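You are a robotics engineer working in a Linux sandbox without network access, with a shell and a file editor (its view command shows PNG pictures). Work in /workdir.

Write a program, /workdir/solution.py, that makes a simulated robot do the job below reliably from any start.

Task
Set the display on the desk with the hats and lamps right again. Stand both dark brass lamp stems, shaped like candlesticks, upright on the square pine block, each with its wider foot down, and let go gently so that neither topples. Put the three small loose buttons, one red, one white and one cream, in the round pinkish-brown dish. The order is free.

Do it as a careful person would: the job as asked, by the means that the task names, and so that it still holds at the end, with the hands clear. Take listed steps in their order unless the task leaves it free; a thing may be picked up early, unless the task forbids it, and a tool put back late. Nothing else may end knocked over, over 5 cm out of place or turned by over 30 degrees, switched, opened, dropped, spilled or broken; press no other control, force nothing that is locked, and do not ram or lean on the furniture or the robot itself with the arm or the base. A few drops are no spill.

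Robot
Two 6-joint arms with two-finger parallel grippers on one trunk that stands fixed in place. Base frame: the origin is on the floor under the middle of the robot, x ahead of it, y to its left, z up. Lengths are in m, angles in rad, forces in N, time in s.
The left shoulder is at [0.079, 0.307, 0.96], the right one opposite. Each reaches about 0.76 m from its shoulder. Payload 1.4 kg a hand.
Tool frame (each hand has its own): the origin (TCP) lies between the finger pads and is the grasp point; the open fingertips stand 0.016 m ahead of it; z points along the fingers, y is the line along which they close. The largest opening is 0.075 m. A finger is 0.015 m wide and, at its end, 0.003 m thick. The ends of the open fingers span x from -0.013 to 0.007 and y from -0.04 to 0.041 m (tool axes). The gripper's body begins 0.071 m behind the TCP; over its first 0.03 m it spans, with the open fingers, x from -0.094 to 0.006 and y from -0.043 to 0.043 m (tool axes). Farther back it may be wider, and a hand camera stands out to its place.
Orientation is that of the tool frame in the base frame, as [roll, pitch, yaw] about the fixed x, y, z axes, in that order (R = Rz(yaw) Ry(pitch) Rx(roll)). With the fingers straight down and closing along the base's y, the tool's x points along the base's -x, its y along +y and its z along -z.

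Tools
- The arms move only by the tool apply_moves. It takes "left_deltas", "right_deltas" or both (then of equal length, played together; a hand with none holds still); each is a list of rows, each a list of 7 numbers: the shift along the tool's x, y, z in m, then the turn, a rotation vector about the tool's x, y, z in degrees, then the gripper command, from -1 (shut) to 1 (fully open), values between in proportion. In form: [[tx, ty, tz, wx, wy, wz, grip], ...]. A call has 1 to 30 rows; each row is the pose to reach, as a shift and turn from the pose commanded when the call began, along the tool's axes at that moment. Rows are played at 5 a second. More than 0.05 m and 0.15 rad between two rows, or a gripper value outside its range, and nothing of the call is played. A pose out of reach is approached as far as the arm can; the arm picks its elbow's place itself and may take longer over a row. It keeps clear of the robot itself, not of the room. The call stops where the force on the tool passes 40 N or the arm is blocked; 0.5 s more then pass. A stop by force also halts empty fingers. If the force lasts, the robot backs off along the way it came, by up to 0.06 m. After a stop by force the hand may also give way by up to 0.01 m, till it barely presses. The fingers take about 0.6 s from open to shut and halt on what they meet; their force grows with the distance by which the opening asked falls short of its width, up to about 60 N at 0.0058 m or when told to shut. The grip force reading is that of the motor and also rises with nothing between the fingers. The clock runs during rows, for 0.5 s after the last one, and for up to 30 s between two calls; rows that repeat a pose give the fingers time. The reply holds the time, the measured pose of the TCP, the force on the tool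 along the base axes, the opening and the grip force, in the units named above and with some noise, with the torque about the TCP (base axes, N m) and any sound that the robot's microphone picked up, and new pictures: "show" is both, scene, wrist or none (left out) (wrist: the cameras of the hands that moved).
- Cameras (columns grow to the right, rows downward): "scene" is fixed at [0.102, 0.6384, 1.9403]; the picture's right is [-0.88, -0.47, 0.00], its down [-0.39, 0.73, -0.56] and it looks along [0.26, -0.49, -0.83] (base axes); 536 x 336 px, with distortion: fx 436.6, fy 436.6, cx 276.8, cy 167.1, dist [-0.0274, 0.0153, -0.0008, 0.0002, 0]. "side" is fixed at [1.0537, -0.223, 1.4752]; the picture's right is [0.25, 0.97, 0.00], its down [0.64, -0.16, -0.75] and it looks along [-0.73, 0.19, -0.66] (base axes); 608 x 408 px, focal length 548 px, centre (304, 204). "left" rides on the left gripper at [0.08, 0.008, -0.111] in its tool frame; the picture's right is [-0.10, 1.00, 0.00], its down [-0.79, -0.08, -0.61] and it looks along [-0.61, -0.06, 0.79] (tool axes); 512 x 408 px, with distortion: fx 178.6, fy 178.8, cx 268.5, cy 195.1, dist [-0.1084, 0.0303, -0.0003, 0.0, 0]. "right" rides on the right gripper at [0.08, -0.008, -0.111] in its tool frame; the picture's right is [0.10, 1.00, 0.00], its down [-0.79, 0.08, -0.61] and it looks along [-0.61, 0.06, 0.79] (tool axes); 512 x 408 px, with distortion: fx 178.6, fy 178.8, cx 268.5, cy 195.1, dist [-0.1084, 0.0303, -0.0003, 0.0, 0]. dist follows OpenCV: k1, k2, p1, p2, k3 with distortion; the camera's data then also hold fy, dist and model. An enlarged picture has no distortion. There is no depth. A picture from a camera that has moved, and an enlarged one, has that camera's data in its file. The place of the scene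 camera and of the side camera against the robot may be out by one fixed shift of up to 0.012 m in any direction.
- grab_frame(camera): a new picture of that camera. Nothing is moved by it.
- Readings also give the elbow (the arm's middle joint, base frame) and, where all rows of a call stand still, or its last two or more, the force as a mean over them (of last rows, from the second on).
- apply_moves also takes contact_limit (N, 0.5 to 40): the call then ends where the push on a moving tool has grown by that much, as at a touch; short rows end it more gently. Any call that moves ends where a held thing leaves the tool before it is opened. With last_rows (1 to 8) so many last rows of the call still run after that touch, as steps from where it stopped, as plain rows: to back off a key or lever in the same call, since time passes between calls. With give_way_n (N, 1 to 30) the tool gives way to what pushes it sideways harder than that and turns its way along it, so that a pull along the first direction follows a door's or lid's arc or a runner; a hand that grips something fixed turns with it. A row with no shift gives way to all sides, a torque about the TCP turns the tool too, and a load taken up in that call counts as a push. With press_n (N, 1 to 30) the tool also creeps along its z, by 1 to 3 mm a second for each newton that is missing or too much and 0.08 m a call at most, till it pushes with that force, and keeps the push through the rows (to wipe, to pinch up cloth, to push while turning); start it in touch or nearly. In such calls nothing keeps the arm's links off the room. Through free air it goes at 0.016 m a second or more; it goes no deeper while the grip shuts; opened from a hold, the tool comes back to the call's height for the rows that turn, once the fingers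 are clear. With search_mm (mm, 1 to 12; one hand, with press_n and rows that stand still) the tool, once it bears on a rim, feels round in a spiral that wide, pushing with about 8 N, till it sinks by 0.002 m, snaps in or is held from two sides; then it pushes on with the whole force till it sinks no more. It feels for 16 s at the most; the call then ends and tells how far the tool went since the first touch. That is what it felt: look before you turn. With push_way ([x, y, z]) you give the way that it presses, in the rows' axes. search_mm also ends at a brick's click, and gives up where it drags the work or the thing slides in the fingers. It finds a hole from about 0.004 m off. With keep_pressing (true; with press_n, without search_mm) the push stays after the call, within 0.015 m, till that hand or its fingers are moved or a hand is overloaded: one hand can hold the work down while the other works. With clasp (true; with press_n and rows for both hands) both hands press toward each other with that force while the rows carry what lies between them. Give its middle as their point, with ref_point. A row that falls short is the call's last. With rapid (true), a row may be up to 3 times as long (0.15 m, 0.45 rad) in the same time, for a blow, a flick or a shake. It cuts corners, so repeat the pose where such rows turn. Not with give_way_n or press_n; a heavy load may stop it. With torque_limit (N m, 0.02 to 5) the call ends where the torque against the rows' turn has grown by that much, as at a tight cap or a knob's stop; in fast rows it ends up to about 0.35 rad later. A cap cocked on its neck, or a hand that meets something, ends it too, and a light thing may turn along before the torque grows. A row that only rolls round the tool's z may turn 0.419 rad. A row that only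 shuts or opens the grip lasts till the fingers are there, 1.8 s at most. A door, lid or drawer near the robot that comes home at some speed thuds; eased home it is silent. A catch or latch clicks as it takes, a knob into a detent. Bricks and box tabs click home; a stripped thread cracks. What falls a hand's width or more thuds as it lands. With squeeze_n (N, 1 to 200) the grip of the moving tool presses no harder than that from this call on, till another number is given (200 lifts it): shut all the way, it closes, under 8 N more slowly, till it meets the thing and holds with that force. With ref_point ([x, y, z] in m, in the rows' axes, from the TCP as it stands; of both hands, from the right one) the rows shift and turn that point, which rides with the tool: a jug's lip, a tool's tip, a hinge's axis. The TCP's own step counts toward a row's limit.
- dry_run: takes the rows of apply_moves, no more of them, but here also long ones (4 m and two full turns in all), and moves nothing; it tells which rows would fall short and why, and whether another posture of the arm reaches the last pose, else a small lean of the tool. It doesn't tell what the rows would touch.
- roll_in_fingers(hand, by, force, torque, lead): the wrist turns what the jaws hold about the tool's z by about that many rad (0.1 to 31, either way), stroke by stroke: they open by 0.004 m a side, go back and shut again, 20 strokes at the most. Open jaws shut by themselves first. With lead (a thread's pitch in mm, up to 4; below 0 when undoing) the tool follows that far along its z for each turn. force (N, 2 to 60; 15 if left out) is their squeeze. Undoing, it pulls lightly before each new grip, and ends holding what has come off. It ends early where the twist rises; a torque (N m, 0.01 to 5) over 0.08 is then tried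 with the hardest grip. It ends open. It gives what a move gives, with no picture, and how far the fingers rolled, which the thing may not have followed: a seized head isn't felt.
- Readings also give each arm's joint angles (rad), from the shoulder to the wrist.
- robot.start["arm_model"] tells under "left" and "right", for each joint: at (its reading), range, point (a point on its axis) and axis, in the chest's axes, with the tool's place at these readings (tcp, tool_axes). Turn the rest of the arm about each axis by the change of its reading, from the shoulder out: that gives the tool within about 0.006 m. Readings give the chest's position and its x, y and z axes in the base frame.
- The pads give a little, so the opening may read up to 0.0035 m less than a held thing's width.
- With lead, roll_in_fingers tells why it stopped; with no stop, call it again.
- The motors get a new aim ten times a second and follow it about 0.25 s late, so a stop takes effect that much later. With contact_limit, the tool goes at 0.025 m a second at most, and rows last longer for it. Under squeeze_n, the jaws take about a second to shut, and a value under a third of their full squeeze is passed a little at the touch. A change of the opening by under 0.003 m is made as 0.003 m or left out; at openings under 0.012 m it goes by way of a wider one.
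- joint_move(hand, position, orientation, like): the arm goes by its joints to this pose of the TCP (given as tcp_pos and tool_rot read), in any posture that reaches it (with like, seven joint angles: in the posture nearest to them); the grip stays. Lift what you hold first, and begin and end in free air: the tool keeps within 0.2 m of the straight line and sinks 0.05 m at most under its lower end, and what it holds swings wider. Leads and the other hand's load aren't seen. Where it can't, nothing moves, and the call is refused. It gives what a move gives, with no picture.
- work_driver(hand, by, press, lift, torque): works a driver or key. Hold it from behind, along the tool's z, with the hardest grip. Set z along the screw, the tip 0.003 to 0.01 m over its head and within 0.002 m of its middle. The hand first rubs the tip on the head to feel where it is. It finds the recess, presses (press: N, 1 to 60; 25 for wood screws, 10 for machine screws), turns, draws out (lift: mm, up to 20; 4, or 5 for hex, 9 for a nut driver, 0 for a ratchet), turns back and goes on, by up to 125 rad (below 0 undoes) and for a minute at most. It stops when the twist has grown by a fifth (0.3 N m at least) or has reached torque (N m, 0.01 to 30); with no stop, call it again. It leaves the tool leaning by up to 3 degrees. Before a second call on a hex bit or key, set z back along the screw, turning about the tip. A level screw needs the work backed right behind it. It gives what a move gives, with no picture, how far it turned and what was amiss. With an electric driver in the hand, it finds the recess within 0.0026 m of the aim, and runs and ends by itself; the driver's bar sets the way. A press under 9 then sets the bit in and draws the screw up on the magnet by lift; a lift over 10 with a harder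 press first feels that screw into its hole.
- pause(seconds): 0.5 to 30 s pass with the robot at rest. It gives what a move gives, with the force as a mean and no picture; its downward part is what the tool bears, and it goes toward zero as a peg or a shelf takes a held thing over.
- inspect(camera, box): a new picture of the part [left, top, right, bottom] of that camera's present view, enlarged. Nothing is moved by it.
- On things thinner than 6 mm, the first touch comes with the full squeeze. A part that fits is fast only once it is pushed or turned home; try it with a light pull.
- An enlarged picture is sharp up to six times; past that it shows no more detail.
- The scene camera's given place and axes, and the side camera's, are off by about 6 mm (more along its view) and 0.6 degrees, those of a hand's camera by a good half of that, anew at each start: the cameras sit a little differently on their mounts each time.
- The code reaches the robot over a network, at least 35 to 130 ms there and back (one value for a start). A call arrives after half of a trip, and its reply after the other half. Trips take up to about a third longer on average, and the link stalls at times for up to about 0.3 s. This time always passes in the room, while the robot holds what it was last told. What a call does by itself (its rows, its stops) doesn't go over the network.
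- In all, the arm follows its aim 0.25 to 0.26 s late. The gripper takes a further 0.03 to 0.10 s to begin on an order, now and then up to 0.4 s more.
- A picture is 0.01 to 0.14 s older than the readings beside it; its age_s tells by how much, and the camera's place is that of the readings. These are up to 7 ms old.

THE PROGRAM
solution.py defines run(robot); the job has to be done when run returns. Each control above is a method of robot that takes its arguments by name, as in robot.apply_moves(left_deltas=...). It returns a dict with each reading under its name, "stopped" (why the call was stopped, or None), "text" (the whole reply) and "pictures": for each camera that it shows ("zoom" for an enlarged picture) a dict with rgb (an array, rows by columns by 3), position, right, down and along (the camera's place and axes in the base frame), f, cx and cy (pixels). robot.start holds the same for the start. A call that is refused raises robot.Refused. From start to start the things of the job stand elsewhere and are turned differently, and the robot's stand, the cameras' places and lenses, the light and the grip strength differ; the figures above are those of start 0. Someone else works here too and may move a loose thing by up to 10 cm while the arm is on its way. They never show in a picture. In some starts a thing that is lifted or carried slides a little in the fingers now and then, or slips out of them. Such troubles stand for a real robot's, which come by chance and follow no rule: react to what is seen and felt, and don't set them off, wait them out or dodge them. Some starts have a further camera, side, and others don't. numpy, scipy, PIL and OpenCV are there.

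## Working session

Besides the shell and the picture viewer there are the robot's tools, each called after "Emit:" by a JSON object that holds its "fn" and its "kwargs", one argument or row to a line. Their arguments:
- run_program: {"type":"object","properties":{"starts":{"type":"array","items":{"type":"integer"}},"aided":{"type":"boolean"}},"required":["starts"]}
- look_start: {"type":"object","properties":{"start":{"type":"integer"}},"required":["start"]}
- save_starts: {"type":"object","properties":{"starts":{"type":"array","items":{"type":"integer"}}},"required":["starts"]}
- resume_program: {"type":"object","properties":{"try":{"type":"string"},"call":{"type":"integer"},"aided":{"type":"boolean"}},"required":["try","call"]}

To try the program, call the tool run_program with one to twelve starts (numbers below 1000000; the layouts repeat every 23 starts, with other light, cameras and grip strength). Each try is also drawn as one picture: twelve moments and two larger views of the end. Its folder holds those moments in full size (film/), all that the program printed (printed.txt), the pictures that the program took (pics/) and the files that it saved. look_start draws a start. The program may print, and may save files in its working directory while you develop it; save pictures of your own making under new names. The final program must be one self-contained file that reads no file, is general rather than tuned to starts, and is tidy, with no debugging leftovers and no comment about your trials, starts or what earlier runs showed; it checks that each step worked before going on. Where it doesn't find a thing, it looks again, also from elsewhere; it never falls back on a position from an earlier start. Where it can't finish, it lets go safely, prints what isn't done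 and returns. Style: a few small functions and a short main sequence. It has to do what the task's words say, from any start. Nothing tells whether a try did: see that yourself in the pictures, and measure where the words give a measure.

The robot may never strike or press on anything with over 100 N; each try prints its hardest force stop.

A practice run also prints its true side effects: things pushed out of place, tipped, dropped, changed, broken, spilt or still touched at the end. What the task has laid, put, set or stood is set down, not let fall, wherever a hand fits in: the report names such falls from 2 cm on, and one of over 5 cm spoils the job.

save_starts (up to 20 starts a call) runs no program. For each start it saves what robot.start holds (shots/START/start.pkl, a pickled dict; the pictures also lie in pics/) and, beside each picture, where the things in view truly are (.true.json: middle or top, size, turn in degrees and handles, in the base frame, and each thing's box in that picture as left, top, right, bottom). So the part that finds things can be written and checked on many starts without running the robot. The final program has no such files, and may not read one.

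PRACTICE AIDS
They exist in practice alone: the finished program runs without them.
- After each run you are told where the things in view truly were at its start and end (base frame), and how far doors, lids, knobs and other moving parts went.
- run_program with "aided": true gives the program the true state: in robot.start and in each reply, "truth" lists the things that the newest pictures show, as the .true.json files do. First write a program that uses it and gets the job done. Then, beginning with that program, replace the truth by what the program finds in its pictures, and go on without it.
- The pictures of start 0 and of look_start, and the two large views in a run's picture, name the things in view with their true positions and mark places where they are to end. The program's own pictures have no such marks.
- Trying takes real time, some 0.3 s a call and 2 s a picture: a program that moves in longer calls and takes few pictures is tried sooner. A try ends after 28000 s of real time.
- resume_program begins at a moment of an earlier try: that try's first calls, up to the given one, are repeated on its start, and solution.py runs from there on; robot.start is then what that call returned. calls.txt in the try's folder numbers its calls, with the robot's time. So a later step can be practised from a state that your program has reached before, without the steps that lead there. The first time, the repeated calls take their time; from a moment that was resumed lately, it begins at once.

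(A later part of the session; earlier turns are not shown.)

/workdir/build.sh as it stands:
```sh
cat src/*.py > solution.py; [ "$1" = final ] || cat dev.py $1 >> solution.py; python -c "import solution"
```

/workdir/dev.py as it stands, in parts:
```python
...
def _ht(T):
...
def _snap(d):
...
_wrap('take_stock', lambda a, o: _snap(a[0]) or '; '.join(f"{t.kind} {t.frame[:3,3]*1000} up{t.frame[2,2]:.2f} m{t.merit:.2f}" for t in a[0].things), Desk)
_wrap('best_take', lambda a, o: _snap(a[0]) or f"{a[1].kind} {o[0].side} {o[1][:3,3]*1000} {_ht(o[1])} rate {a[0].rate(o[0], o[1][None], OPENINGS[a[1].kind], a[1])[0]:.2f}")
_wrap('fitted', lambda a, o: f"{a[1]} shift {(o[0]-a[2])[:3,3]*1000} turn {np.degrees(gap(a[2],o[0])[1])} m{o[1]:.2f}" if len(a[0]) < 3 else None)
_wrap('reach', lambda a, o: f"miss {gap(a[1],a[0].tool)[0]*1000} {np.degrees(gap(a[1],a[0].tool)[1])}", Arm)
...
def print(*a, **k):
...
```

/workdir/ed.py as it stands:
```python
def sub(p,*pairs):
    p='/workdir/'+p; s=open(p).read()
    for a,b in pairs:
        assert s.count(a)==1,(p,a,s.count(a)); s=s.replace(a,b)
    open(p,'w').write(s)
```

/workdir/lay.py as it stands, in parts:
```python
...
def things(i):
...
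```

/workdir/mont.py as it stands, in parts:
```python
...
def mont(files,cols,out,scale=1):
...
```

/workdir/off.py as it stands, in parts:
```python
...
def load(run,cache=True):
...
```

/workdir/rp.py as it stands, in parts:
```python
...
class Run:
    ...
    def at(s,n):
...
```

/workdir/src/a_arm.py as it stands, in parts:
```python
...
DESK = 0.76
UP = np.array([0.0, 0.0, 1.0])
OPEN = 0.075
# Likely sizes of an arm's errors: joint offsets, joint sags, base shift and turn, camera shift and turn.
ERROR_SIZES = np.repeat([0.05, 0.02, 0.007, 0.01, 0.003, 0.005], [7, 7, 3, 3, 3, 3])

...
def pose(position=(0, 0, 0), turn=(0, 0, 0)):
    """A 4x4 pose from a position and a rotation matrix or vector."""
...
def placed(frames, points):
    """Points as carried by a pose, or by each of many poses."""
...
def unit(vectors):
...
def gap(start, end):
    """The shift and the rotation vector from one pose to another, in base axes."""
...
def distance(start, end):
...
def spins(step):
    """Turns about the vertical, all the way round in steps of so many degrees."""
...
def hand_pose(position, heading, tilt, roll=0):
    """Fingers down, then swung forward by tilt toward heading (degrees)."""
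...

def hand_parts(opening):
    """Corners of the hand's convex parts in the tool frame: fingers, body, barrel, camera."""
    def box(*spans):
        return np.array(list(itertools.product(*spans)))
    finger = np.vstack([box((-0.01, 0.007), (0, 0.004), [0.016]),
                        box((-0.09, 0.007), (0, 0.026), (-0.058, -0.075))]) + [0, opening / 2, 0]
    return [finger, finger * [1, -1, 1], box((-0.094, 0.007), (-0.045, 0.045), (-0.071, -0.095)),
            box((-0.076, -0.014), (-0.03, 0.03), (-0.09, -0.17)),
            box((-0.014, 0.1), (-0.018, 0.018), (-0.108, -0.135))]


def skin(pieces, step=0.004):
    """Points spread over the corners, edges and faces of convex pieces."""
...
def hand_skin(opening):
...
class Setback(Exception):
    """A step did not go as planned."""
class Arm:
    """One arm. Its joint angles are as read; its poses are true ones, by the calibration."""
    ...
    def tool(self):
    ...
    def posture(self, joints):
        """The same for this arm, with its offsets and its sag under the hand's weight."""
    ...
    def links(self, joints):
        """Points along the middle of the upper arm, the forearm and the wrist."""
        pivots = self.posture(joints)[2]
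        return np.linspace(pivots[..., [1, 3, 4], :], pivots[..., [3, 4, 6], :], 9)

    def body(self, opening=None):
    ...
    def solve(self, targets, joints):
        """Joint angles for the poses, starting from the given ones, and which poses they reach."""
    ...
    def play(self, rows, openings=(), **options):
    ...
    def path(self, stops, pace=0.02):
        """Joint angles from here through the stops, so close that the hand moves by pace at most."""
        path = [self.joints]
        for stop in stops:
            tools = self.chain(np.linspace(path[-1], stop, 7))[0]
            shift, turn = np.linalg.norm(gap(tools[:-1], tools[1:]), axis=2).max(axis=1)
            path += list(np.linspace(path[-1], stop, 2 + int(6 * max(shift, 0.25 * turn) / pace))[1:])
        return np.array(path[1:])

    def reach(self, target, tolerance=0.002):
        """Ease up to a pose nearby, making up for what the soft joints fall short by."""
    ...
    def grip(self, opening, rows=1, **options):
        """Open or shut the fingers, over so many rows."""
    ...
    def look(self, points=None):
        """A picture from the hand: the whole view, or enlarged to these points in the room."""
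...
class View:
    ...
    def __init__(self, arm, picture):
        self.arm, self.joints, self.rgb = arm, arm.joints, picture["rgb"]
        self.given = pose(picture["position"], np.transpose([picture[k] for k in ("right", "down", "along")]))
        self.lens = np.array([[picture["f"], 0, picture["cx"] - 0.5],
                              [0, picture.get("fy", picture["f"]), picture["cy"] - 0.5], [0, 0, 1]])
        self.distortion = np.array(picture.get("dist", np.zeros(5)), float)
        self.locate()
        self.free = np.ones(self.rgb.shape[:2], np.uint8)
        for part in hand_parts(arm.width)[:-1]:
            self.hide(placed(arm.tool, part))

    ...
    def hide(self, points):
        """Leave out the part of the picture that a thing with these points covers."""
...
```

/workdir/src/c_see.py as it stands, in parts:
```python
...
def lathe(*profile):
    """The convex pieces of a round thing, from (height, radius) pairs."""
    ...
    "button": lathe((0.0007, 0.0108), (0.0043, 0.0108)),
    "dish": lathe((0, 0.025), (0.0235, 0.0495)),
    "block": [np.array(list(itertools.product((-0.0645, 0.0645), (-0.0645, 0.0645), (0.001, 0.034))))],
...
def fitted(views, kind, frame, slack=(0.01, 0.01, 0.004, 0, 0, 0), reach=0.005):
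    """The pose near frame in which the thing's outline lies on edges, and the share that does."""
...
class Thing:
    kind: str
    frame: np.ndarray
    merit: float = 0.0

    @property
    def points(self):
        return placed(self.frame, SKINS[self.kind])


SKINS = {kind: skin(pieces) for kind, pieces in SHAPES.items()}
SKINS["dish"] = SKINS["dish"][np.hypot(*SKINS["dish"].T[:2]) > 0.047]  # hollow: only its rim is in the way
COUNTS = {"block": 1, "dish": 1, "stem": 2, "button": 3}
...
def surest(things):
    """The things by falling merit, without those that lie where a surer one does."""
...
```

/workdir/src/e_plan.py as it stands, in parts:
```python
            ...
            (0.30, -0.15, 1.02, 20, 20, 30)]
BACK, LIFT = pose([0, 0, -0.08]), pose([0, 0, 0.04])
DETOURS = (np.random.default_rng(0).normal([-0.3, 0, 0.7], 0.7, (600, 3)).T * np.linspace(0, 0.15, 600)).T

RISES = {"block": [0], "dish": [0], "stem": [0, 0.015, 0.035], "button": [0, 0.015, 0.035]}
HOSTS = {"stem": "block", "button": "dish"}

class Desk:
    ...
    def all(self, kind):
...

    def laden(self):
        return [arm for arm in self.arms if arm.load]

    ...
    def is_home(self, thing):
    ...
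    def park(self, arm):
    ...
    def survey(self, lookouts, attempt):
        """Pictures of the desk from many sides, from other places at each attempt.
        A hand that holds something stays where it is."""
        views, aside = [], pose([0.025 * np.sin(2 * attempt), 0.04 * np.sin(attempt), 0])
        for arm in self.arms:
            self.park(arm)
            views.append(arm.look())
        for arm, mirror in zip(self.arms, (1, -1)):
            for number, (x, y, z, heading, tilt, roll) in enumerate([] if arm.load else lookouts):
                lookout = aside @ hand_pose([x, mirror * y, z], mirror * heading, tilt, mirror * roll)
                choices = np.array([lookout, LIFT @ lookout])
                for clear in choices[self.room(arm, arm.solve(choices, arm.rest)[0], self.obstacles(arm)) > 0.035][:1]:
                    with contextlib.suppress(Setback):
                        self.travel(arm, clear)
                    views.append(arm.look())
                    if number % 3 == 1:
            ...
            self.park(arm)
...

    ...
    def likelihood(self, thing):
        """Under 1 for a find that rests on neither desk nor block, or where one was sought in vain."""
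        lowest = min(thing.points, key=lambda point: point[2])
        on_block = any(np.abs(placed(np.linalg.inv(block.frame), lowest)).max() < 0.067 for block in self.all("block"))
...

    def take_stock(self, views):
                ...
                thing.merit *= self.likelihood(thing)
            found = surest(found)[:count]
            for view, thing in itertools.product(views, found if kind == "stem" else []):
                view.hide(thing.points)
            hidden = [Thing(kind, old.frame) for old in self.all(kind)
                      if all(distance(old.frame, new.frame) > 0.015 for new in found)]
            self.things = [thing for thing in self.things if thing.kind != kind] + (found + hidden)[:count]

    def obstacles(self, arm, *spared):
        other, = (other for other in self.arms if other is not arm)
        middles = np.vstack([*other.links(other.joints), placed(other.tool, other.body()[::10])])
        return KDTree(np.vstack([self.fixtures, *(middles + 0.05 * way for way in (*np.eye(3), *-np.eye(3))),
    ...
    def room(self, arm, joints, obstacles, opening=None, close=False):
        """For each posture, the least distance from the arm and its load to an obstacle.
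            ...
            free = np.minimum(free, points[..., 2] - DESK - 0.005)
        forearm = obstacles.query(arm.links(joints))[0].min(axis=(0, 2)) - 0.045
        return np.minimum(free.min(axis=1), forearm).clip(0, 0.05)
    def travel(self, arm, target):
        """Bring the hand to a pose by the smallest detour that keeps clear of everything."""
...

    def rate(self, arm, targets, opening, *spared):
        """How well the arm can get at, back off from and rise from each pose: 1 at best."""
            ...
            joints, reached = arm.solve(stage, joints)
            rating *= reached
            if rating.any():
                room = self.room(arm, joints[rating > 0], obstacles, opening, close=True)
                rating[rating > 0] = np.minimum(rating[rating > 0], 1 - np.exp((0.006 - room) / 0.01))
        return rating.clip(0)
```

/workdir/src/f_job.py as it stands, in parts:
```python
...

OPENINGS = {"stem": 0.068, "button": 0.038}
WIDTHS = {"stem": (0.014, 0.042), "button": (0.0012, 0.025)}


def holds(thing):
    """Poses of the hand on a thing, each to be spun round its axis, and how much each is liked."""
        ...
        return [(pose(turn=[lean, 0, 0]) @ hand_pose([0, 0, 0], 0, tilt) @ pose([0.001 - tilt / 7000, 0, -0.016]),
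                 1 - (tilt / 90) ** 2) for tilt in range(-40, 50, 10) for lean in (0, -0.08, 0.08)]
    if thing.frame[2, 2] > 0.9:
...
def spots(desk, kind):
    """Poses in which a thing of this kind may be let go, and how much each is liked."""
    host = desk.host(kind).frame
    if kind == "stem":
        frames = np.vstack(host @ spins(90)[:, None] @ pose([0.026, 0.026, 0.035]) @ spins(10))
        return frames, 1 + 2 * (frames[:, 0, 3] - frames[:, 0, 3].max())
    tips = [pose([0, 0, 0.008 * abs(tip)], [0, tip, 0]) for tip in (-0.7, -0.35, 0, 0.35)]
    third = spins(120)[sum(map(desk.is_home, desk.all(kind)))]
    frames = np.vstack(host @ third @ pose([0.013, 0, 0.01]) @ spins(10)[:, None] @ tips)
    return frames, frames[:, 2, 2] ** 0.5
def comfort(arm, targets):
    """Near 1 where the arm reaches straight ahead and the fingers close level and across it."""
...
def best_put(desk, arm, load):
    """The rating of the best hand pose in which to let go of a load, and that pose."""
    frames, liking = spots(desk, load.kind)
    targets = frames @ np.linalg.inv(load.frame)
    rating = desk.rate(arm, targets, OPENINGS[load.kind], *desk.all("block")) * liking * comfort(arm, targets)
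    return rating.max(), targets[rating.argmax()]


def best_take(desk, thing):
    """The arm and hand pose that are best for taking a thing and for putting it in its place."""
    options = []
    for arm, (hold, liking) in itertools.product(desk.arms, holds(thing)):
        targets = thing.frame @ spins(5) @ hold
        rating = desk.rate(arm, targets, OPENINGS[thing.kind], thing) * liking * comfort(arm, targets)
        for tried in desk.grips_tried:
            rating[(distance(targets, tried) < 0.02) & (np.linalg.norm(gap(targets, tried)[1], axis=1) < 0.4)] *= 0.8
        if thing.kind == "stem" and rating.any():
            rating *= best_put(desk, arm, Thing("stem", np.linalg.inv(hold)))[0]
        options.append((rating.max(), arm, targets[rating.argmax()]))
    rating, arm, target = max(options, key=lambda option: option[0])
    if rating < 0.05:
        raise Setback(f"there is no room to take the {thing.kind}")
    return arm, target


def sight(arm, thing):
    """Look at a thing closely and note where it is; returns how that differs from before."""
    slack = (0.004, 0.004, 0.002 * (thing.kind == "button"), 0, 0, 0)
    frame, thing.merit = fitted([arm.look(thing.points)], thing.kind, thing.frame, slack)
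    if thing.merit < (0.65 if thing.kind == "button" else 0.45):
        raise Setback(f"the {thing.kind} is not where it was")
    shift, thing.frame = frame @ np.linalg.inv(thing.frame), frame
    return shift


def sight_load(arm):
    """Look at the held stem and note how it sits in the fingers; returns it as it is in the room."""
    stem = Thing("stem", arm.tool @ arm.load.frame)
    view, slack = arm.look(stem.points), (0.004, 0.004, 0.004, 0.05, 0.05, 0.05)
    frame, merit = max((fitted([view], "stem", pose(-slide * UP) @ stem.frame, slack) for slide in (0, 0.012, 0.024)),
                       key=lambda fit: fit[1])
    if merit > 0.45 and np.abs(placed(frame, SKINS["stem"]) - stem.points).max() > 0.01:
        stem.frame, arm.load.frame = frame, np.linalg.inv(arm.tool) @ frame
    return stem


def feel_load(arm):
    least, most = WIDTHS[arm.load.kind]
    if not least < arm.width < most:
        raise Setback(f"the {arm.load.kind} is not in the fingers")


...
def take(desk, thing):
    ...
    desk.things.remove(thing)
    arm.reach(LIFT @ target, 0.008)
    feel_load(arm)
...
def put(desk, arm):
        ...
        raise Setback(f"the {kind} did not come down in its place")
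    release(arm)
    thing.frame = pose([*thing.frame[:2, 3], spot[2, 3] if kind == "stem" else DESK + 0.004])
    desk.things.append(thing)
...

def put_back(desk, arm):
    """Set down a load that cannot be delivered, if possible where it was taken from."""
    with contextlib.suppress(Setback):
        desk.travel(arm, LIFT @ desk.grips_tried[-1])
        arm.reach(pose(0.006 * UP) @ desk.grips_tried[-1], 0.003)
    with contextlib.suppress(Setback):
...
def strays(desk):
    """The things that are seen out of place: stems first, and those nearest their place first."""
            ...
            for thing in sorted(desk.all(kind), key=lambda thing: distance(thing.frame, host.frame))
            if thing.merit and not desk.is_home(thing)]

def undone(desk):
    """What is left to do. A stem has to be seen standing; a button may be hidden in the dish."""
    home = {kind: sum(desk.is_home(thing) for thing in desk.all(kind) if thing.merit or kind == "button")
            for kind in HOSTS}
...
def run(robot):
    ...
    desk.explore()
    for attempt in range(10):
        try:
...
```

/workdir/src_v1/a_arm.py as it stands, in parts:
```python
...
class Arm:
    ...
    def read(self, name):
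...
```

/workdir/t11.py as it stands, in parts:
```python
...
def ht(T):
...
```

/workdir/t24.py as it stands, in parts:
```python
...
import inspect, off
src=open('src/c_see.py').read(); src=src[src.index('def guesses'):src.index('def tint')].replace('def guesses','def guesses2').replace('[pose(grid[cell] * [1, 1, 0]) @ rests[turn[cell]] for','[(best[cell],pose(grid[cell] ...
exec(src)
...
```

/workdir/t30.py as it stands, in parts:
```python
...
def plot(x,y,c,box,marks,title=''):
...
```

```bash
cd /workdir && python - <<'EOF'
from ed import sub
sub('src/c_see.py',('lathe((0, 0.025), (0.0235, 0.0495)),','lathe((0.021, 0.0488), (0.022, 0.0495)),  # its rim'),
('  # hollow: only its rim is in the way',''),
('''    merit: float = 0.0
''','''    merit: float = 0.0  # the share of its outline that lies on edges in the pictures
    seen: bool = True
'''))
sub('src/a_arm.py',('''    """Corners of the hand's convex parts in the tool frame: fingers, body, barrel, camera."""''','''    """Corners of the hand's convex parts in the tool frame: fingers, body, barrel, stalk, camera."""'''),
('''            box((-0.014, 0.1), (-0.018, 0.018), (-0.108, -0.135))]''','''            box((-0.014, 0.08), (-0.012, 0.012), (-0.118, -0.132)),
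            placed(pose([0.08, 0, -0.111], [0, -0.66, 0]), box((-0.012, 0.012), (-0.019, 0.019), (-0.024, 0)))]'''),
('hand_parts(arm.width)[:-1]','hand_parts(arm.width)[:4]'),
('''        """Points along the middle of the upper arm, the forearm and the wrist."""
        pivots = self.posture(joints)[2]
        return np.linspace(pivots[..., [1, 3, 4], :], pivots[..., [3, 4, 6], :], 9)
''','''        """Points along the middle of the upper arm, the forearm, the wrist and the wrist's motor."""
        _, axes, pivots = self.posture(joints)
        pivots[..., 5, :] -= 0.027 * axes[..., 5, :]
        return np.linspace(pivots[..., [1, 3, 4, 4], :], pivots[..., [3, 4, 6, 5], :], 9)
'''),
('''            path += list(np.linspace(path[-1], stop, 2 + int(6 * max(shift, 0.25 * turn) / pace))[1:])
''','''            bend = abs(np.log(stop[ELBOW] / path[-1][ELBOW]))  # counts most where the arm is stretched
            path += list(np.linspace(path[-1], stop, 2 + int(max(6 * shift, 1.5 * turn, 0.5 * bend) / pace))[1:])
'''),('OPEN = 0.075\n','OPEN = 0.075\nELBOW = 3\n'))
sub('src/e_plan.py',('min(thing.points, key','min(thing.frame[:3, 3], *thing.points, key'),
('''            found = surest(found)[:count]
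            for view, thing in itertools.product(views, found if kind == "stem" else []):
                view.hide(thing.points)
            hidden = [Thing(kind, old.frame) for old in self.all(kind)
                      if all(distance(old.frame, new.frame) > 0.015 for new in found)]
            self.things = [thing for thing in self.things if thing.kind != kind] + (found + hidden)[:count]
''','''            hidden = [Thing(kind, old.frame, min(0.9 * old.merit, 0.55), seen=False) for old in self.all(kind)
                      if all(distance(old.frame, new.frame) > 0.015 for new in found)]
            found = surest(found + hidden)[:count]
            self.things = [thing for thing in self.things if thing.kind != kind] + found
            for view, thing in itertools.product(views, found if kind == "stem" else []):
                view.hide(thing.points)
'''),
('''    def rate(self''','''    def withdraw(self, arm):
        """Draw the hand up, an empty one back first, where there is room for that."""
        for stage in [LIFT @ arm.tool] if arm.load else [arm.tool @ BACK, LIFT @ arm.tool @ BACK]:
            joints, reached = arm.solve(stage[None], arm.joints)
            if reached and self.room(arm, joints, self.obstacles(arm)) > 0.001:
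                arm.reach(stage, 0.012)

    def rate(self'''),
('''            rating *= reached
''','''            rating = np.minimum(rating * reached, joints[:, ELBOW])  # a stretched arm is unsteady
'''),('np.exp((0.006 - room) / 0.01)','np.exp((0.002 - room) / 0.012)'),
('''.min(axis=(0, 2)) - 0.045''','''.min(axis=(0, 2)) - 0.042'''))
s=open('src/f_job.py').read(); a=s.index('def best_take'); b=s.index('def put_back')
s=s[:a]+'''def best_take(desk, thing):
    """The arm and hold that are best for taking a thing and for putting it in its place.
    The thing's frame is spun to suit the hold."""
    options, frames = [], thing.frame @ spins(5)
    for arm, (hold, liking) in itertools.product(desk.arms, holds(thing)):
        targets = frames @ hold
        rating = desk.rate(arm, targets, OPENINGS[thing.kind], thing) * liking * comfort(arm, targets)
        for tried in desk.grips_tried:
            rating[(distance(targets, tried) < 0.02) & (np.linalg.norm(gap(targets, tried)[1], axis=1) < 0.4)] *= 0.8
        if thing.kind == "stem" and rating.any():
            rating *= best_put(desk, arm, Thing("stem", np.linalg.inv(hold)))[0]
        options.append((rating.max(), arm, hold, frames[rating.argmax()]))
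    rating, arm, hold, thing.frame = max(options, key=lambda option: option[0])
    if rating < 0.02:
        raise Setback(f"there is no room to take the {thing.kind}")
    return arm, hold


def sight(arm, thing, slack_in_height=0):
    """Look at a thing closely and note where it is."""
    frame, thing.merit = fitted([arm.look(thing.points)], thing.kind, thing.frame,
                                (0.004, 0.004, slack_in_height, 0, 0, 0))
    if thing.merit < (0.6 if thing.kind == "button" else 0.45):
        raise Setback(f"the {thing.kind} is not seen where it was")
    thing.frame = frame


def sight_load(arm):
    """Look at the held stem and note if it has slid in the fingers; returns it as it is in the room."""
    stem = Thing("stem", arm.tool @ arm.load.frame)
    view, slack = arm.look(stem.points - 0.02 * UP), (0.004, 0.004, 0.004, 0.05, 0.05, 0.05)
    frame, merit = max((fitted([view], "stem", pose(-slide * UP) @ stem.frame, slack)
                        for slide in np.arange(0, 0.065, 0.01)), key=lambda fit: fit[1])
    if merit > 0.45 and np.abs(placed(frame, SKINS["stem"]) - stem.points).max() > 0.01:
        stem.frame, arm.load.frame = frame, np.linalg.inv(arm.tool) @ frame
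    return stem


def feel_load(arm):
    least, most = WIDTHS[arm.load.kind]
    if not least < arm.width < most:
        raise Setback(f"the {arm.load.kind} is not in the fingers")


def touch_down(arm, rows=6):
    """Sink to a light touch; with a load a little backward, as the relieved wrist swings forward."""
    way = unit(np.array([bool(arm.load), 0, 0]) * -arm.tool[2, 0] - arm.tool[2, :3])
    arm.play(np.zeros((rows, 6)), press_n=2, push_way=way.tolist())


def straddle(arm, button, hold):
    """Stand the fingertips on the desk right beside a button. The touch pushes the soft arm outward."""
    aim = 0.005 * UP - 0.003 * unit((button.frame[:3, 3] - arm.pivots[0]) * [1, 1, 0])
    for _ in range(4):
        arm.opening = OPENINGS["button"]
        arm.reach(pose(aim) @ button.frame @ hold)
        touch_down(arm, rows=4)
        arm.opening = 0.031
        touch_down(arm, rows=4)
        between = (arm.tool @ np.linalg.inv(hold))[:3, 3]
        button.frame = pose((between[2] - button.frame[2, 3]) * UP) @ button.frame
        sight(arm, button, slack_in_height=0.0003)
        miss = button.frame[:3, 3] - between
        if (np.abs(miss @ button.frame[:3, :2]) < [0.003, 0.005]).all():
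            return
        aim += 0.7 * miss
    raise Setback("the fingers do not come to stand beside the button")


def take(desk, thing):
    """Pick a thing up; returns the arm that holds it."""
    desk.blanks.append(thing.frame)
    arm, hold = best_take(desk, thing)
    desk.park(desk.other(arm))
    arm.grip(OPENINGS[thing.kind])
    desk.grips_tried.append(thing.frame @ hold)
    desk.travel(arm, LIFT @ thing.frame @ hold @ BACK)
    sight(arm, thing)
    arm.reach(thing.frame @ hold @ pose([0, 0, -0.025]), 0.003)
    sight(arm, thing)
    desk.blanks.pop()
    if thing.kind == "button":
        straddle(arm, thing, hold)
    else:
        arm.reach(thing.frame @ hold)
    desk.things.remove(thing)
    arm.load = Thing(thing.kind, np.linalg.inv(hold))
    arm.grip(0, squeeze_n=SQUEEZES[thing.kind])
    feel_load(arm)
    arm.reach(LIFT @ thing.frame @ hold, 0.008)
    return arm


def put(desk, arm):
    """Carry what the arm holds to its place, set it down and back off."""
    kind, host = arm.load.kind, desk.host(arm.load.kind)
    check_load(arm)
    rating, spot = best_put(desk, arm, arm.load)
    if rating < 0.02:
        raise Setback(f"there is no room to put the {kind} down")
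    desk.travel(arm, LIFT @ host.frame @ spot @ np.linalg.inv(arm.load.frame))
    sight(arm, host)
    check_load(arm)
    arm.reach(pose(0.006 * UP) @ host.frame @ spot @ np.linalg.inv(arm.load.frame), 0.003)
    if kind == "stem":
        touch_down(arm)
    sight(arm, host)
    thing = check_load(arm)
    if not desk.is_home(thing):
        raise Setback(f"the {kind} did not come down in its place")
    thing.frame = pose([*thing.frame[:2, 3], host.frame[2, 3] + spot[2, 3]])
    desk.things.append(thing)
    release(desk, arm)
    sight(arm, thing)


def release(desk, arm):
    """Open the fingers slowly and draw them back."""
    load, arm.load = arm.load, None
    arm.grip(OPENINGS[load.kind], rows=6)
    desk.withdraw(arm)


def still_carries(desk, arm):
    """Whether the load is in the fingers yet, and has not slid down to stand on the desk."""
    try:
        return check_load(arm).points[:, 2].min() > DESK + 0.008
    except Setback:
        return False


def recover(desk):
    """After a setback, open a hand that has lost its load and bring the hands into free air."""
    for arm in desk.arms:
        with contextlib.suppress(Setback):
            if arm.load and not still_carries(desk, arm):
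                release(desk, arm)
            elif desk.room(arm, arm.joints[None], desk.obstacles(arm)) < 0.025:
                desk.withdraw(arm)


'''+s[b:]
s=s.replace('        release(arm)\n','        release(desk, arm)\n').replace('if thing.merit and not desk','if thing.seen and not desk').replace('if thing.merit or kind','if thing.seen or kind').replace('in range(10)','in range(12)')
open('src/f_job.py','w').write(s)
sub('src/f_job.py',('''def sight_load(arm):
    """Look at the held stem and note if it has slid in the fingers; returns it as it is in the room."""
    stem = Thing("stem", arm.tool @ arm.load.frame)
    view, slack = arm.look(stem.points - 0.02 * UP), (0.004, 0.004, 0.004, 0.05, 0.05, 0.05)
    frame, merit = max((fitted([view], "stem", pose(-slide * UP) @ stem.frame, slack)
                        for slide in np.arange(0, 0.065, 0.01)), key=lambda fit: fit[1])
    if merit > 0.45 and np.abs(placed(frame, SKINS["stem"]) - stem.points).max() > 0.01:
        stem.frame, arm.load.frame = frame, np.linalg.inv(arm.tool) @ frame
    return stem


def feel_load(arm):
    least, most = WIDTHS[arm.load.kind]
    if not least < arm.width < most:
        raise Setback(f"the {arm.load.kind} is not in the fingers")
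''','''def check_load(arm):
    """Feel that the load is held and see whether a stem has slid; returns it as it is in the room."""
    thing, (least, most) = Thing(arm.load.kind, arm.tool @ arm.load.frame), WIDTHS[arm.load.kind]
    if not least < arm.width < most:
        raise Setback(f"the {thing.kind} is not in the fingers")
    if thing.kind == "stem":
        view, slack = arm.look(thing.points - 0.02 * UP), (0.004, 0.004, 0.004, 0.05, 0.05, 0.05)
        frame, merit = max((fitted([view], "stem", pose(-slide * UP) @ thing.frame, slack)
                            for slide in np.arange(0, 0.065, 0.01)), key=lambda fit: fit[1])
        if merit > 0.45 and np.abs(placed(frame, SKINS["stem"]) - thing.points).max() > 0.01:
            thing.frame, arm.load.frame = frame, np.linalg.inv(arm.tool) @ frame
    return thing
'''),('''    feel_load(arm)
    arm.reach(LIFT''','''    arm.reach(LIFT'''),
('def still_carries(desk, arm)','def still_carries(arm)'),('not still_carries(desk, arm)','not still_carries(arm)'),
('WIDTHS = {','SQUEEZES = {"stem": 40, "button": 15}\nWIDTHS = {'),
('''    """Poses in which a thing of this kind may be let go, and how much each is liked."""
    host = desk.host(kind).frame
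    if kind == "stem":
        frames = np.vstack(host @ spins(90)[:, None] @ pose([0.026, 0.026, 0.035]) @ spins(10))
        return frames, 1 + 2 * (frames[:, 0, 3] - frames[:, 0, 3].max())
''','''    """Poses, relative to its host, in which a thing may be let go, and how much each is liked."""
    if kind == "stem":
        frames = np.vstack(spins(90)[:, None] @ pose([0.026, 0.026, 0.035]) @ spins(10))
        ahead = (desk.host(kind).frame @ frames)[:, 0, 3]
        return frames, 1 + 2 * (ahead - ahead.max())
'''),('np.vstack(host @ third @ pose([0.013, 0, 0.01])','np.vstack(third @ pose([0.013, 0, 0.004])'),
('''    """The rating of the best hand pose in which to let go of a load, and that pose."""''','''    """The rating of the best spot in which to let go of a load, and that spot."""'''),
('    targets = frames @ np.linalg.inv(load.frame)','    targets = desk.host(load.kind).frame @ frames @ np.linalg.inv(load.frame)'),
('return rating.max(), targets[rating.argmax()]','return rating.max(), frames[rating.argmax()]'),
('for tilt in range(-40, 50, 10) for lean','for tilt in (-35, *range(-40, 50, 10)) for lean'))
sub('src/e_plan.py',('''        other, = (other for other in self.arms if other is not arm)
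''','''        other = self.other(arm)
'''),('''    def laden(self):''','''    def other(self, arm):
        return self.arms[arm is self.arms[0]]

    def laden(self):'''))
sub('dev.py',("{o[1][:3,3]*1000} {_ht(o[1])} rate {a[0].rate(o[0], o[1][None],","{(a[1].frame@o[1])[:3,3]*1000} {_ht(a[1].frame@o[1])} rate {a[0].rate(o[0], (a[1].frame@o[1])[None],"),
("if len(a[0]) < 3 else None)","if sys._getframe(2).f_code.co_name == 'sight' else None)\n_wrap('check_load', lambda a, o: f\"{o.frame[:3,3]*1000} up{o.frame[2,2]:.3f} in hand {a[0].load.frame[:3,3]*1000}\" if o.kind == 'stem' else None)\n_wrap('straddle', lambda a, o: f\"{(np.linalg.inv(a[0].tool@np.linalg.inv(a[2]))@a[1].frame)[:3,3]*1000}\")\n_wrap('best_put', lambda a, o: (_snap(a[0]) or f'{o[0]:.2f}') if a[1].load else None)"))
EOF
sh build.sh; cat > t34.py <<'EOF'
"""plan the whole job offline from a run's first survey"""
from rp import *
def follow(self,path,**k):
    print(f'[{len(path)} z{self.posture(path)[0][:,2,3].max():.2f} r{d.room(self,path,d.obstacles(self)).min()*1000:.0f}]',end='');self.reply[self.side+'_joint angles']=path[-1]
Arm.follow=follow
def go(arm,T): arm.reply[arm.side+'_joint angles']=arm.solve(T[None],arm.joints)[0][0]
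def job(d):
    for th in strays(d):
      try:
        arm,hold=best_take(d,th); tg=th.frame@hold; print('  ',th.kind,arm.side[0],ht(tg),d.rate(arm,tg[None],OPENINGS[th.kind],th),end=' ')
        d.park(d.other(arm)); arm.reply[arm.side+'_grip_width']=OPENINGS[th.kind]; d.travel(arm,LIFT@tg@BACK); go(arm,LIFT@tg); d.things.remove(th); arm.load=Thing(th.kind,np.linalg.inv(hold)); arm.reply[arm.side+'_grip_width']={'stem':.034,'button':.021}[th.kind]
        ra,spot=best_put(d,arm,arm.load); th.frame=d.host(th.kind).frame@spot; tg=th.frame@hold; print(' put',ht(tg),f'{ra:.2f}',end=' '); d.travel(arm,LIFT@tg); go(arm,LIFT@tg@BACK); arm.load=None; d.things.append(th); print()
      except Setback as e: print('SETBACK',e); d.arms[0].load=d.arms[1].load=None
if __name__=='__main__':
  for run in sys.argv[1:]:
    r=Run(run); d=r.at(0); print(run); job(d)
EOF
export OMP_NUM_THREADS=1; python t34.py runs/009_start{14,18,10} > o1.txt 2>&1 & python t34.py runs/009_start{11,8} runs/008_start{0,15}; wait; cat o1.txt
```

```text
runs/009_start11
   stem l (-50, 60) [0.77] [25 z0.99 r28] put (-33, 60) 0.91 [21 z0.93 r14]
   stem r (10, 35) [0.97] [23 z1.00 r32][10 z0.99 r50] put (17, 35) 0.77 [14 z0.92 r32]
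   button r (35, 20) [0.91] [17 z0.98 r32] put (0, 20) 0.81 [10 z0.83 r26]
   button r (-5, 30) [0.98] [6 z0.89 r50] put (-10, 50) 0.37 [10 z0.83 r25]
   button r (105, -30) [0.76] [33 z0.89 r41] put (63, 10) 0.40 [15 z0.83 r26]
runs/009_start8
   stem l (-35, 50) [0.98] [21 z0.99 r46] put (-36, 50) 0.93 [7 z0.93 r25]
   stem l (-90, 50) [0.72] [15 z0.99 r23] put (-26, 50) 0.76 [19 z0.92 r18]
   button r (-15, 20) [0.97] [21 z0.99 r34][12 z0.99 r31] put (20, 20) 0.78 [10 z0.83 r26]
   button r (20, 0) [0.96] [9 z0.89 r42] put (0, 40) 0.57 [13 z0.84 r25]
   button r (-60, 30) [0.61] [16 z0.89 r28] put (60, 50) 0.23 [32 z0.90 r24]
runs/008_start0
   stem l (-15, 50) [0.98] [21 z0.99 r44] put (-34, 50) 0.94 [9 z0.92 r30]
   stem l (-80, 60) [0.9] [14 z0.99 r30] put (-14, 60) 0.77 [21 z0.92 r27]
   button r (-5, 20) [0.98] [24 z0.99 r30][14 z1.02 r50] put (0, 40) 0.77 [9 z0.83 r32]
   button r (-20, 30) [0.94] [12 z0.88 r50] put (0, 50) 0.38 [16 z0.83 r25]
   button r (105, -35) [0.43] [29 z0.88 r28] put (-90, -35) 0.03 [54 z0.89 r13]
runs/008_start15
   stem r (30, 50) [0.97] [18 z0.99 r46] put (26, 50) 0.95 [8 z0.92 r30]
   stem r (-35, 35) [0.8] [16 z0.97 r34] put (16, 35) 0.77 [14 z0.93 r21]
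   button r (0, 30) [0.98] [14 z0.98 r31] put (0, 30) 0.86 [8 z0.83 r31]
   button r (-115, 0) [0.62] [28 z0.91 r18] put (3, 40) 0.50 [33 z0.88 r14]
   button r (110, -40) [0.06] [30 z0.88 r36] put (87, 0) 0.23 [12 z0.84 r14]
runs/009_start14
   stem l (-40, 50) [0.98] [23 z1.01 r46] put (-13, 50) 0.97 [14 z0.92 r35]
   stem l (-65, 50) [0.98] [13 z0.97 r31] put (-23, 50) 0.81 [17 z0.92 r31]
   button r (5, 30) [0.92] [20 z1.01 r39][18 z0.99 r32] put (30, 30) 0.70 [14 z0.83 r34]
   button r (140, -20) [0.89] [28 z0.89 r35] put (120, 20) 0.00 [25 z0.82 r18]
SETBACK there is no room to take the button
runs/009_start18
   stem l (-20, 50) [0.98] [22 z0.99 r46] put (-35, 50) 0.93 [10 z0.92 r30]
   stem l (-60, 60) [0.87] [17 z1.04 r26] put (-25, 60) 0.76 [25 z0.93 r23]
   button r (-50, 10) [0.93] [24 z0.99 r32][16 z1.01 r50] put (10, 30) 0.83 [16 z0.83 r32]
   button r (-35, 10) [0.87] [12 z0.89 r30] put (20, 50) 0.42 [18 z0.84 r26]
   button r (90, -35) [0.53] [27 z0.88 r35] put (90, 5) 0.14 [12 z0.82 r16]
runs/009_start10
   stem l (-10, 50) [0.98] [21 z0.99 r46] put (-26, 50) 0.95 [11 z0.92 r32]
   stem l (-70, 60) [0.86] [15 z0.99 r32] put (-16, 60) 0.78 [27 z0.95 r27]
   button r (30, 30) [0.89] [20 z0.99 r31][16 z0.99 r39] put (10, 30) 0.83 [8 z0.83 r34]
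   button r (130, -20) [0.65] [30 z0.89 r19] put (-27, 20) 0.59 [36 z0.90 r17]
   button r (100, -35) [0.69] [32 z0.89 r32] put (70, 5) 0.32 [18 z0.83 r8]
```

```bash
cd /workdir && cat > t35.py <<'EOF'
from rp import *
def parts(d,arm,j,tree,op=.038):
    T=arm.posture(j)[0]; P=[skin([p],.01) for p in hand_parts(op)]
    return np.array([tree.query(placed(T,p))[0].min() for p in P]+list(tree.query(arm.links(j))[0].min(0)-.042))*1000
if __name__=='__main__':
  print('fing fing body barrel stalk cam | upper fore wrist motor')
  for run,opts in (('008_start15',[(110,-30,.08),(110,-30,-.08)]),('009_start14',[(125,-35,0),(110,-35,0),(130,-35,.08),(100,-35,.08),(310,45,0)])):
    r=Run('runs/'+run); d=r.at(0); b=min(d.all('button'),key=lambda t:t.frame[1,3]); stems=r.at(10**6).all('stem'); d=r.at(0); d.things=[t for t in d.things if t.kind in('dish','block')]+stems
    arm=d.arms[0]; tree=d.obstacles(arm)
    for h,tilt,lean in opts:
        tg=b.frame@pose(turn=np.radians(h)*UP)@pose(turn=[lean,0,0])@hand_pose([0,0,0],0,tilt)@pose([0.001 - tilt / 7000, 0, -0.016]); j=arm.rest; print(run,h,tilt,lean)
        for st in (tg,LIFT@tg,tg@BACK,LIFT@tg@BACK):
            j,ok=arm.solve(st[None],j); print('  ',ok,parts(d,arm,j[0],tree).astype(int),j[0])
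EOF
python t35.py
```

```text
fing fing body barrel stalk cam | upper fore wrist motor
008_start15 110 -30 0.08
   [ True] [ 37  23  21  36  35  21 229  75  29 -20] [-0.02  0.86  0.    1.64  0.53  2.06 -1.96]
   [ True] [ 15  26  22  39  39  25 251  90  31  14] [-0.02  0.77  0.    1.63  0.64  2.06 -1.96]
   [ True] [ 40  22  22  44  62  47 273 138  55  53] [ 0.07  0.7   0.    1.61  0.77  2.07 -1.85]
   [ True] [ 32  31  47  71  85  72 283 152  80  75] [ 0.07  0.63  0.    1.55  0.9   2.07 -1.85]
008_start15 110 -30 -0.08
   [ True] [ 41  30  31  48  14   2 247  71  46   0] [-0.04  0.77  0.    1.83  0.28  2.   -1.97]
   [ True] [ 16  32  18  43  16   3 268  82  47  32] [-0.04  0.67  0.    1.81  0.39  2.   -1.97]
   [ True] [ 37  42  43  67  36  19 293 128  76  72] [ 0.05  0.56  0.    1.86  0.5   2.02 -1.87]
   [ True] [ 23  48  48  78  67  53 303 150  91 106] [ 0.05  0.48  0.    1.8   0.64  2.02 -1.87]
009_start14 125 -35 0
   [ True] [ 19  52  10  30  17  10 106  34  21  34] [ 0.38  1.15  0.    1.09  0.73  2.18 -1.84]
   [ True] [  0  48   0   8  12   2 118  50  16  49] [ 0.38  1.08  0.    1.07  0.82  2.18 -1.84]
   [ True] [  8  49  14  41  32  23 136  99  54  96] [ 0.47  1.02  0.    1.07  0.94  2.19 -1.73]
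   [ True] [  2  47  14  43  59  58 140 123  59 113] [ 0.47  0.97  0.    1.    1.06  2.19 -1.73]
009_start14 110 -35 0
   [False] [25 44 21 40 22  9 48 34 36 41] [ 0.38  1.57  0.    0.24  1.35  2.19 -1.52]
   [False] [ 0 51  2 19 10  1 54 46 30 52] [ 0.38  1.49  0.    0.24  1.43  2.19 -1.52]
   [False] [18 58 28 55 34 19 81 81 67 72] [ 0.47  1.44  0.    0.25  1.48  2.19 -1.42]
   [False] [ 9 59 24 55 57 50 89 89 71 88] [ 0.46  1.36  0.    0.25  1.48  2.19 -1.42]
009_start14 130 -35 0.08
   [ True] [ 16  51   7  27  22  21 106  34  20  34] [ 0.38  1.15  0.    1.09  0.75  2.19 -1.95]
   [ True] [  1  51   2   6  23  15 119  49  16  48] [ 0.38  1.07  0.    1.08  0.84  2.19 -1.95]
   [ True] [  7  53  11  40  41  32 135 100  54  96] [ 0.47  1.03  0.    1.07  0.96  2.2  -1.83]
   [ True] [  1  49  14  43  63  63 140 123  59 113] [ 0.47  0.98  0.    1.    1.08  2.2  -1.83]
009_start14 100 -35 0.08
   [False] [11 28  8 25  3  0 59 34 18 47] [ 0.37  1.41  0.    0.49  1.38  2.16 -1.33]
   [False] [52 62 42 52  0  1 40 19 31 43] [ 0.37  1.7   0.    0.09  1.48  2.16 -1.33]
   [False] [ 9 29 17 42 19 14 92 88 51 88] [ 0.44  1.3   0.    0.49  1.43  2.14 -1.25]
   [False] [68 55 35 38  2  1 60 53 32 23] [ 0.44  1.7   0.    0.09  1.48  2.15 -1.25]
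009_start14 310 45 0
   [ True] [ 48   1   1   1  29  59 113  11 -18  10] [0.29 1.03 0.   1.19 0.54 2.3  1.04]
   [ True] [ 45   1   1   1  21  73 121  41 -12  35] [0.29 0.96 0.   1.15 0.64 2.3  1.04]
   [ True] [ 42   0   0  11  63  76 141  87  22  77] [0.4  0.89 0.   1.22 0.75 2.33 1.18]
   [ True] [ 42   0   6  29  71 109 146 118  37 101] [0.4  0.84 0.   1.14 0.87 2.33 1.18]
```

```bash
cd /workdir && python - <<'EOF'
from t35 import *
from t30 import plot
r=Run('runs/009_start14'); d=r.at(0); b=min(d.all('button'),key=lambda t:t.frame[1,3]); print([(t.kind,t.frame[:3,3]) for t in d.things])
tg=b.frame@pose(turn=np.radians(125)*UP)@hand_pose([0,0,0],0,-35)@pose([0.006, 0, -0.016]); P=d.fixtures; H=placed(tg,hand_skin(.038))
dist=KDTree(H+.04*UP).query(P)[0]; print(P[dist<.004]*1000)
ims=[]
for z0 in (.02,.05,.08,.11,.14,.17):
    Q=P[(P[:,2]-DESK>=z0-.001)&(P[:,2]-DESK<z0+.029)]; h=H[(H[:,2]-DESK>z0)&(H[:,2]-DESK<z0+.03)]; A=np.vstack([Q,h])
    ims.append(plot(-A[:,1],A[:,0],np.r_[Q[:,0]*0+.3,h[:,0]*0+.8],(.03,.48),[(-b.frame[1,3],b.frame[0,3])],str(z0)))
mont(ims,3,'pics/m.png')
EOF
```

```text
[('block', array([0.51, 0.15, 0.76])), ('dish', array([0.55, 0.02, 0.76])), ('stem', array([0.64, 0.19, 0.76])), ('stem', array([ 0.5 , -0.12,  0.76])), ('button', array([ 0.55, -0.14,  0.76])), ('button', array([ 0.6 , -0.22,  0.76])), ('button', array([ 0.6 , -0.1 ,  0.76]))]
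[[ 524. -194.  882.]
 [ 524. -188.  888.]
 [ 530. -200.  870.]
 [ 530. -200.  888.]
 [ 530. -200.  894.]
 [ 530. -194.  894.]
 [ 536. -212.  858.]
 [ 536. -212.  876.]
 [ 536. -200.  888.]
 [ 536. -200.  894.]
 [ 542. -218.  864.]
 [ 542. -200.  870.]
 [ 542. -194.  888.]
 [ 548. -218.  858.]
 [ 584. -236.  948.]]
```

View /workdir/pics/m.png

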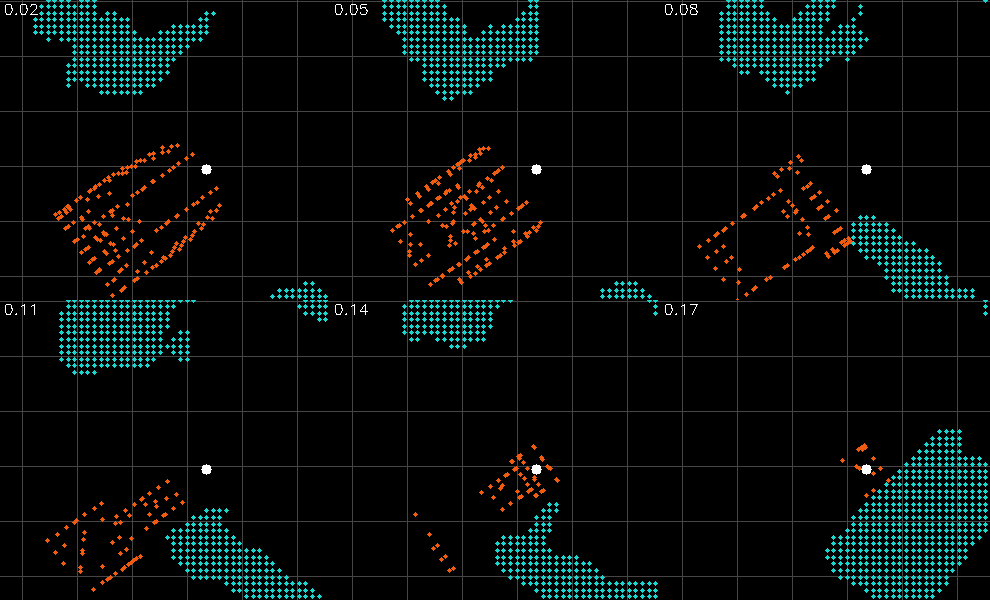

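```bash
cd /workdir && python - <<'EOF'
from ed import sub
sub('src/a_arm.py',('''def hand_parts(''','''def offset(tool, up=0, back=0):
    """A hand's pose, raised and drawn back along its fingers."""
    return pose(up * UP) @ tool @ pose([0, 0, -back])


def hand_parts('''))
s=open('src/e_plan.py').read(); a=s.index('    def withdraw(')
s=s[:a]+'''    def withdraw(self, arm):
        """Draw the hand up, an empty one back first, as far as there is room."""
        steps = [(0.02, 0), (0.04, 0)] if arm.load else [(0, 0.03), (0, 0.08), (0.04, 0.08)]
        stops, reached = arm.solve(np.array([offset(arm.tool, *step) for step in steps]), arm.joints)
        clear = np.minimum.accumulate(reached & (self.room(arm, stops, self.obstacles(arm)) > 0.003))
        arm.follow(arm.path(stops[:max(1, clear.sum())], pace=0.012))

    def rate(self, arm, targets, kind, *spared):
        """How well the arm can get at, back off from and rise from each pose: 1 at best."""
        obstacles, joints, rating = self.obstacles(arm, *spared), arm.rest, np.ones(len(targets))
        for step in STRIDES[kind] * np.array([(0, 0), (1, 0), (0, 1), (0, 2), (1, 2)]):
            joints, reached = arm.solve(offset(targets, *step), joints)
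            rating = np.minimum(rating * reached, joints[:, ELBOW])  # a stretched arm is unsteady
            if rating.any():
                room = self.room(arm, joints[rating > 0], obstacles, OPENINGS[kind], close=True)
                rating[rating > 0] = np.minimum(rating[rating > 0], 1 - np.exp((0.002 - room) / 0.012)).clip(0)
        return rating
'''
s=s.replace('BACK, LIFT = pose([0, 0, -0.08]), pose([0, 0, 0.04])\n','').replace('LIFT @ lookout','offset(lookout, up=0.04)')
s=s.replace('HOSTS = {','OPENINGS = {"stem": 0.068, "button": 0.038}\nSTRIDES = {"stem": 0.04, "button": 0.015}\nHOSTS = {')
open('src/e_plan.py','w').write(s)
sub('src/f_job.py',('OPENINGS = {"stem": 0.068, "button": 0.038}\n','SEATS = {"stem": 0.035, "button": 0.004}\n'),
('pose([0.026, 0.026, 0.035])','pose([0.026, 0.026, SEATS[kind] + 0.006])'),('pose([0.013, 0, 0.004])','pose([0.013, 0, SEATS[kind] + 0.006])'),
('''    rating = desk.rate(arm, targets, OPENINGS[load.kind], *desk.all("block")) * liking * comfort(arm, targets)
''','''    rating = desk.rate(arm, targets, load.kind, *desk.all("block" if load.kind == "stem" else "button"))
    rating *= liking * comfort(arm, targets)
'''),('desk.rate(arm, targets, OPENINGS[thing.kind], thing)','desk.rate(arm, targets, thing.kind, thing)'),
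('''    desk.travel(arm, LIFT @ thing.frame @ hold @ BACK)
    sight(arm, thing)
    arm.reach(thing.frame @ hold @ pose([0, 0, -0.025]), 0.003)
    sight(arm, thing)
    desk.blanks.pop()
''','''    desk.travel(arm, offset(thing.frame @ hold, stride, 2 * stride))
    sight(arm, thing)
    desk.blanks.pop()
'''),('''        arm.reach(thing.frame @ hold)
''','''        arm.reach(offset(thing.frame @ hold, back=0.025), 0.003)
        sight(arm, thing)
        arm.reach(thing.frame @ hold)
'''),('    arm, hold = best_take(desk, thing)\n','    (arm, hold), stride = best_take(desk, thing), STRIDES[thing.kind]\n'),
('arm.reach(LIFT @ thing.frame @ hold, 0.008)','arm.reach(offset(thing.frame @ hold, stride), 0.006)'),
('desk.travel(arm, LIFT @ host.frame @ spot @ np.linalg.inv(arm.load.frame))','desk.travel(arm, offset(host.frame @ spot @ np.linalg.inv(arm.load.frame), STRIDES[kind]))'),
('arm.reach(pose(0.006 * UP) @ host.frame @ spot','arm.reach(host.frame @ spot'),('host.frame[2, 3] + spot[2, 3]','host.frame[2, 3] + SEATS[kind]'),
('LIFT @ desk.grips_tried[-1]','offset(desk.grips_tried[-1], STRIDES[arm.load.kind])'),('pose(0.006 * UP) @ desk.grips_tried[-1]','offset(desk.grips_tried[-1], 0.006)'))
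sub('dev.py',('OPENINGS[a[1].kind]','a[1].kind'))
s=open('t34.py').read().replace('d.rate(arm,tg[None],OPENINGS[th.kind],th)','d.rate(arm,tg[None],th.kind,th)').replace('LIFT@tg@BACK','offset(tg,STRIDES[th.kind],2*STRIDES[th.kind])').replace('LIFT@tg','offset(tg,STRIDES[th.kind])'); open('t34.py','w').write(s)
EOF
sh build.sh; grep -n "LIFT\|BACK" solution.py; export OMP_NUM_THREADS=1; python t34.py runs/009_start{14,18,10,2} > o1.txt 2>&1 & python t34.py runs/009_start{11,8,6,9} | grep -v stem; wait; cat o1.txt | grep -v stem
```

```text
runs/009_start11
   button r (45, 20) [0.95] [21 z1.00 r34] put (10, 20) 0.85 [11 z0.81 r12]
   button r (-5, 30) [0.98] [7 z0.83 r30] put (60, 30) 0.81 [16 z0.82 r9]
   button r (105, -30) [0.76] [20 z0.86 r32] put (33, 10) 0.69 [21 z0.84 r10]
runs/009_start8
   button r (-15, 20) [0.97] [21 z0.99 r34][19 z1.02 r34] put (20, 20) 0.81 [10 z0.82 r14]
   button r (20, 0) [0.96] [9 z0.83 r31] put (50, 20) 0.70 [11 z0.82 r12]
   button r (-60, 30) [0.64] [27 z0.85 r17] put (30, 30) 0.83 [22 z0.83 r10]
runs/009_start6
   button r (-15, 20) [0.91] [23 z0.99 r32][17 z1.01 r37] put (10, 20) 0.83 [8 z0.83 r16]
   button r (25, -10) [0.94] [10 z0.83 r31] put (50, 30) 0.76 [15 z0.82 r11]
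   button r (105, -30) [0.81] [21 z0.87 r28] put (-20, 10) 0.69 [30 z0.88 r12]
runs/009_start9
   button r (-10, 30) [0.78] [25 z0.99 r31][18 z0.99 r23] put (10, 30) 0.88 [8 z0.81 r14]
   button r (-35, 20) [0.94] [14 z0.83 r31] put (-30, 20) 0.78 [11 z0.83 r11]
   button r (-10, 10) [0.95] [10 z0.83 r31] put (40, 30) 0.83 [15 z0.82 r14]
runs/009_start14
   button r (0, 30) [0.93] [20 z1.01 r39][22 z0.99 r33] put (30, 30) 0.74 [14 z0.83 r15]
   button r (140, -20) [0.89] [28 z0.87 r30] put (-80, -40) 0.01 [68 z0.87 r5]
   button r (115, -40) [0.15] [66 z0.96 r13] put (-90, -20) 0.11 [61 z0.94 r3]
runs/009_start18
   button r (-75, 10) [0.97] [24 z0.99 r32][18 z1.01 r35] put (20, 30) 0.87 [23 z0.82 r16]
   button r (-35, 10) [0.88] [15 z0.83 r25] put (60, 30) 0.80 [23 z0.83 r11]
   button r (80, -35) [0.55] [24 z0.89 r26] put (-40, 5) 0.65 [33 z0.84 r8]
runs/009_start10
   button r (35, 30) [0.92] [20 z0.99 r31][18 z0.99 r30] put (20, 30) 0.87 [9 z0.83 r17]
   button r (130, -20) [0.69] [28 z0.90 r22] put (53, 20) 0.67 [24 z0.88 r14]
   button r (100, -35) [0.69] [20 z0.87 r25] put (140, 5) 0.65 [15 z0.83 r12]
runs/009_start2
   button r (-5, 20) [0.92] [20 z0.99 r31][17 z0.99 r29] put (10, 40) 0.84 [9 z0.82 r14]
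   button r (125, -20) [0.8] [29 z0.90 r27] put (-38, 0) 0.70 [40 z0.89 r14]
   button r (100, -30) [0.81] [41 z0.89 r31] put (40, 10) 0.77 [21 z0.88 r13]
```

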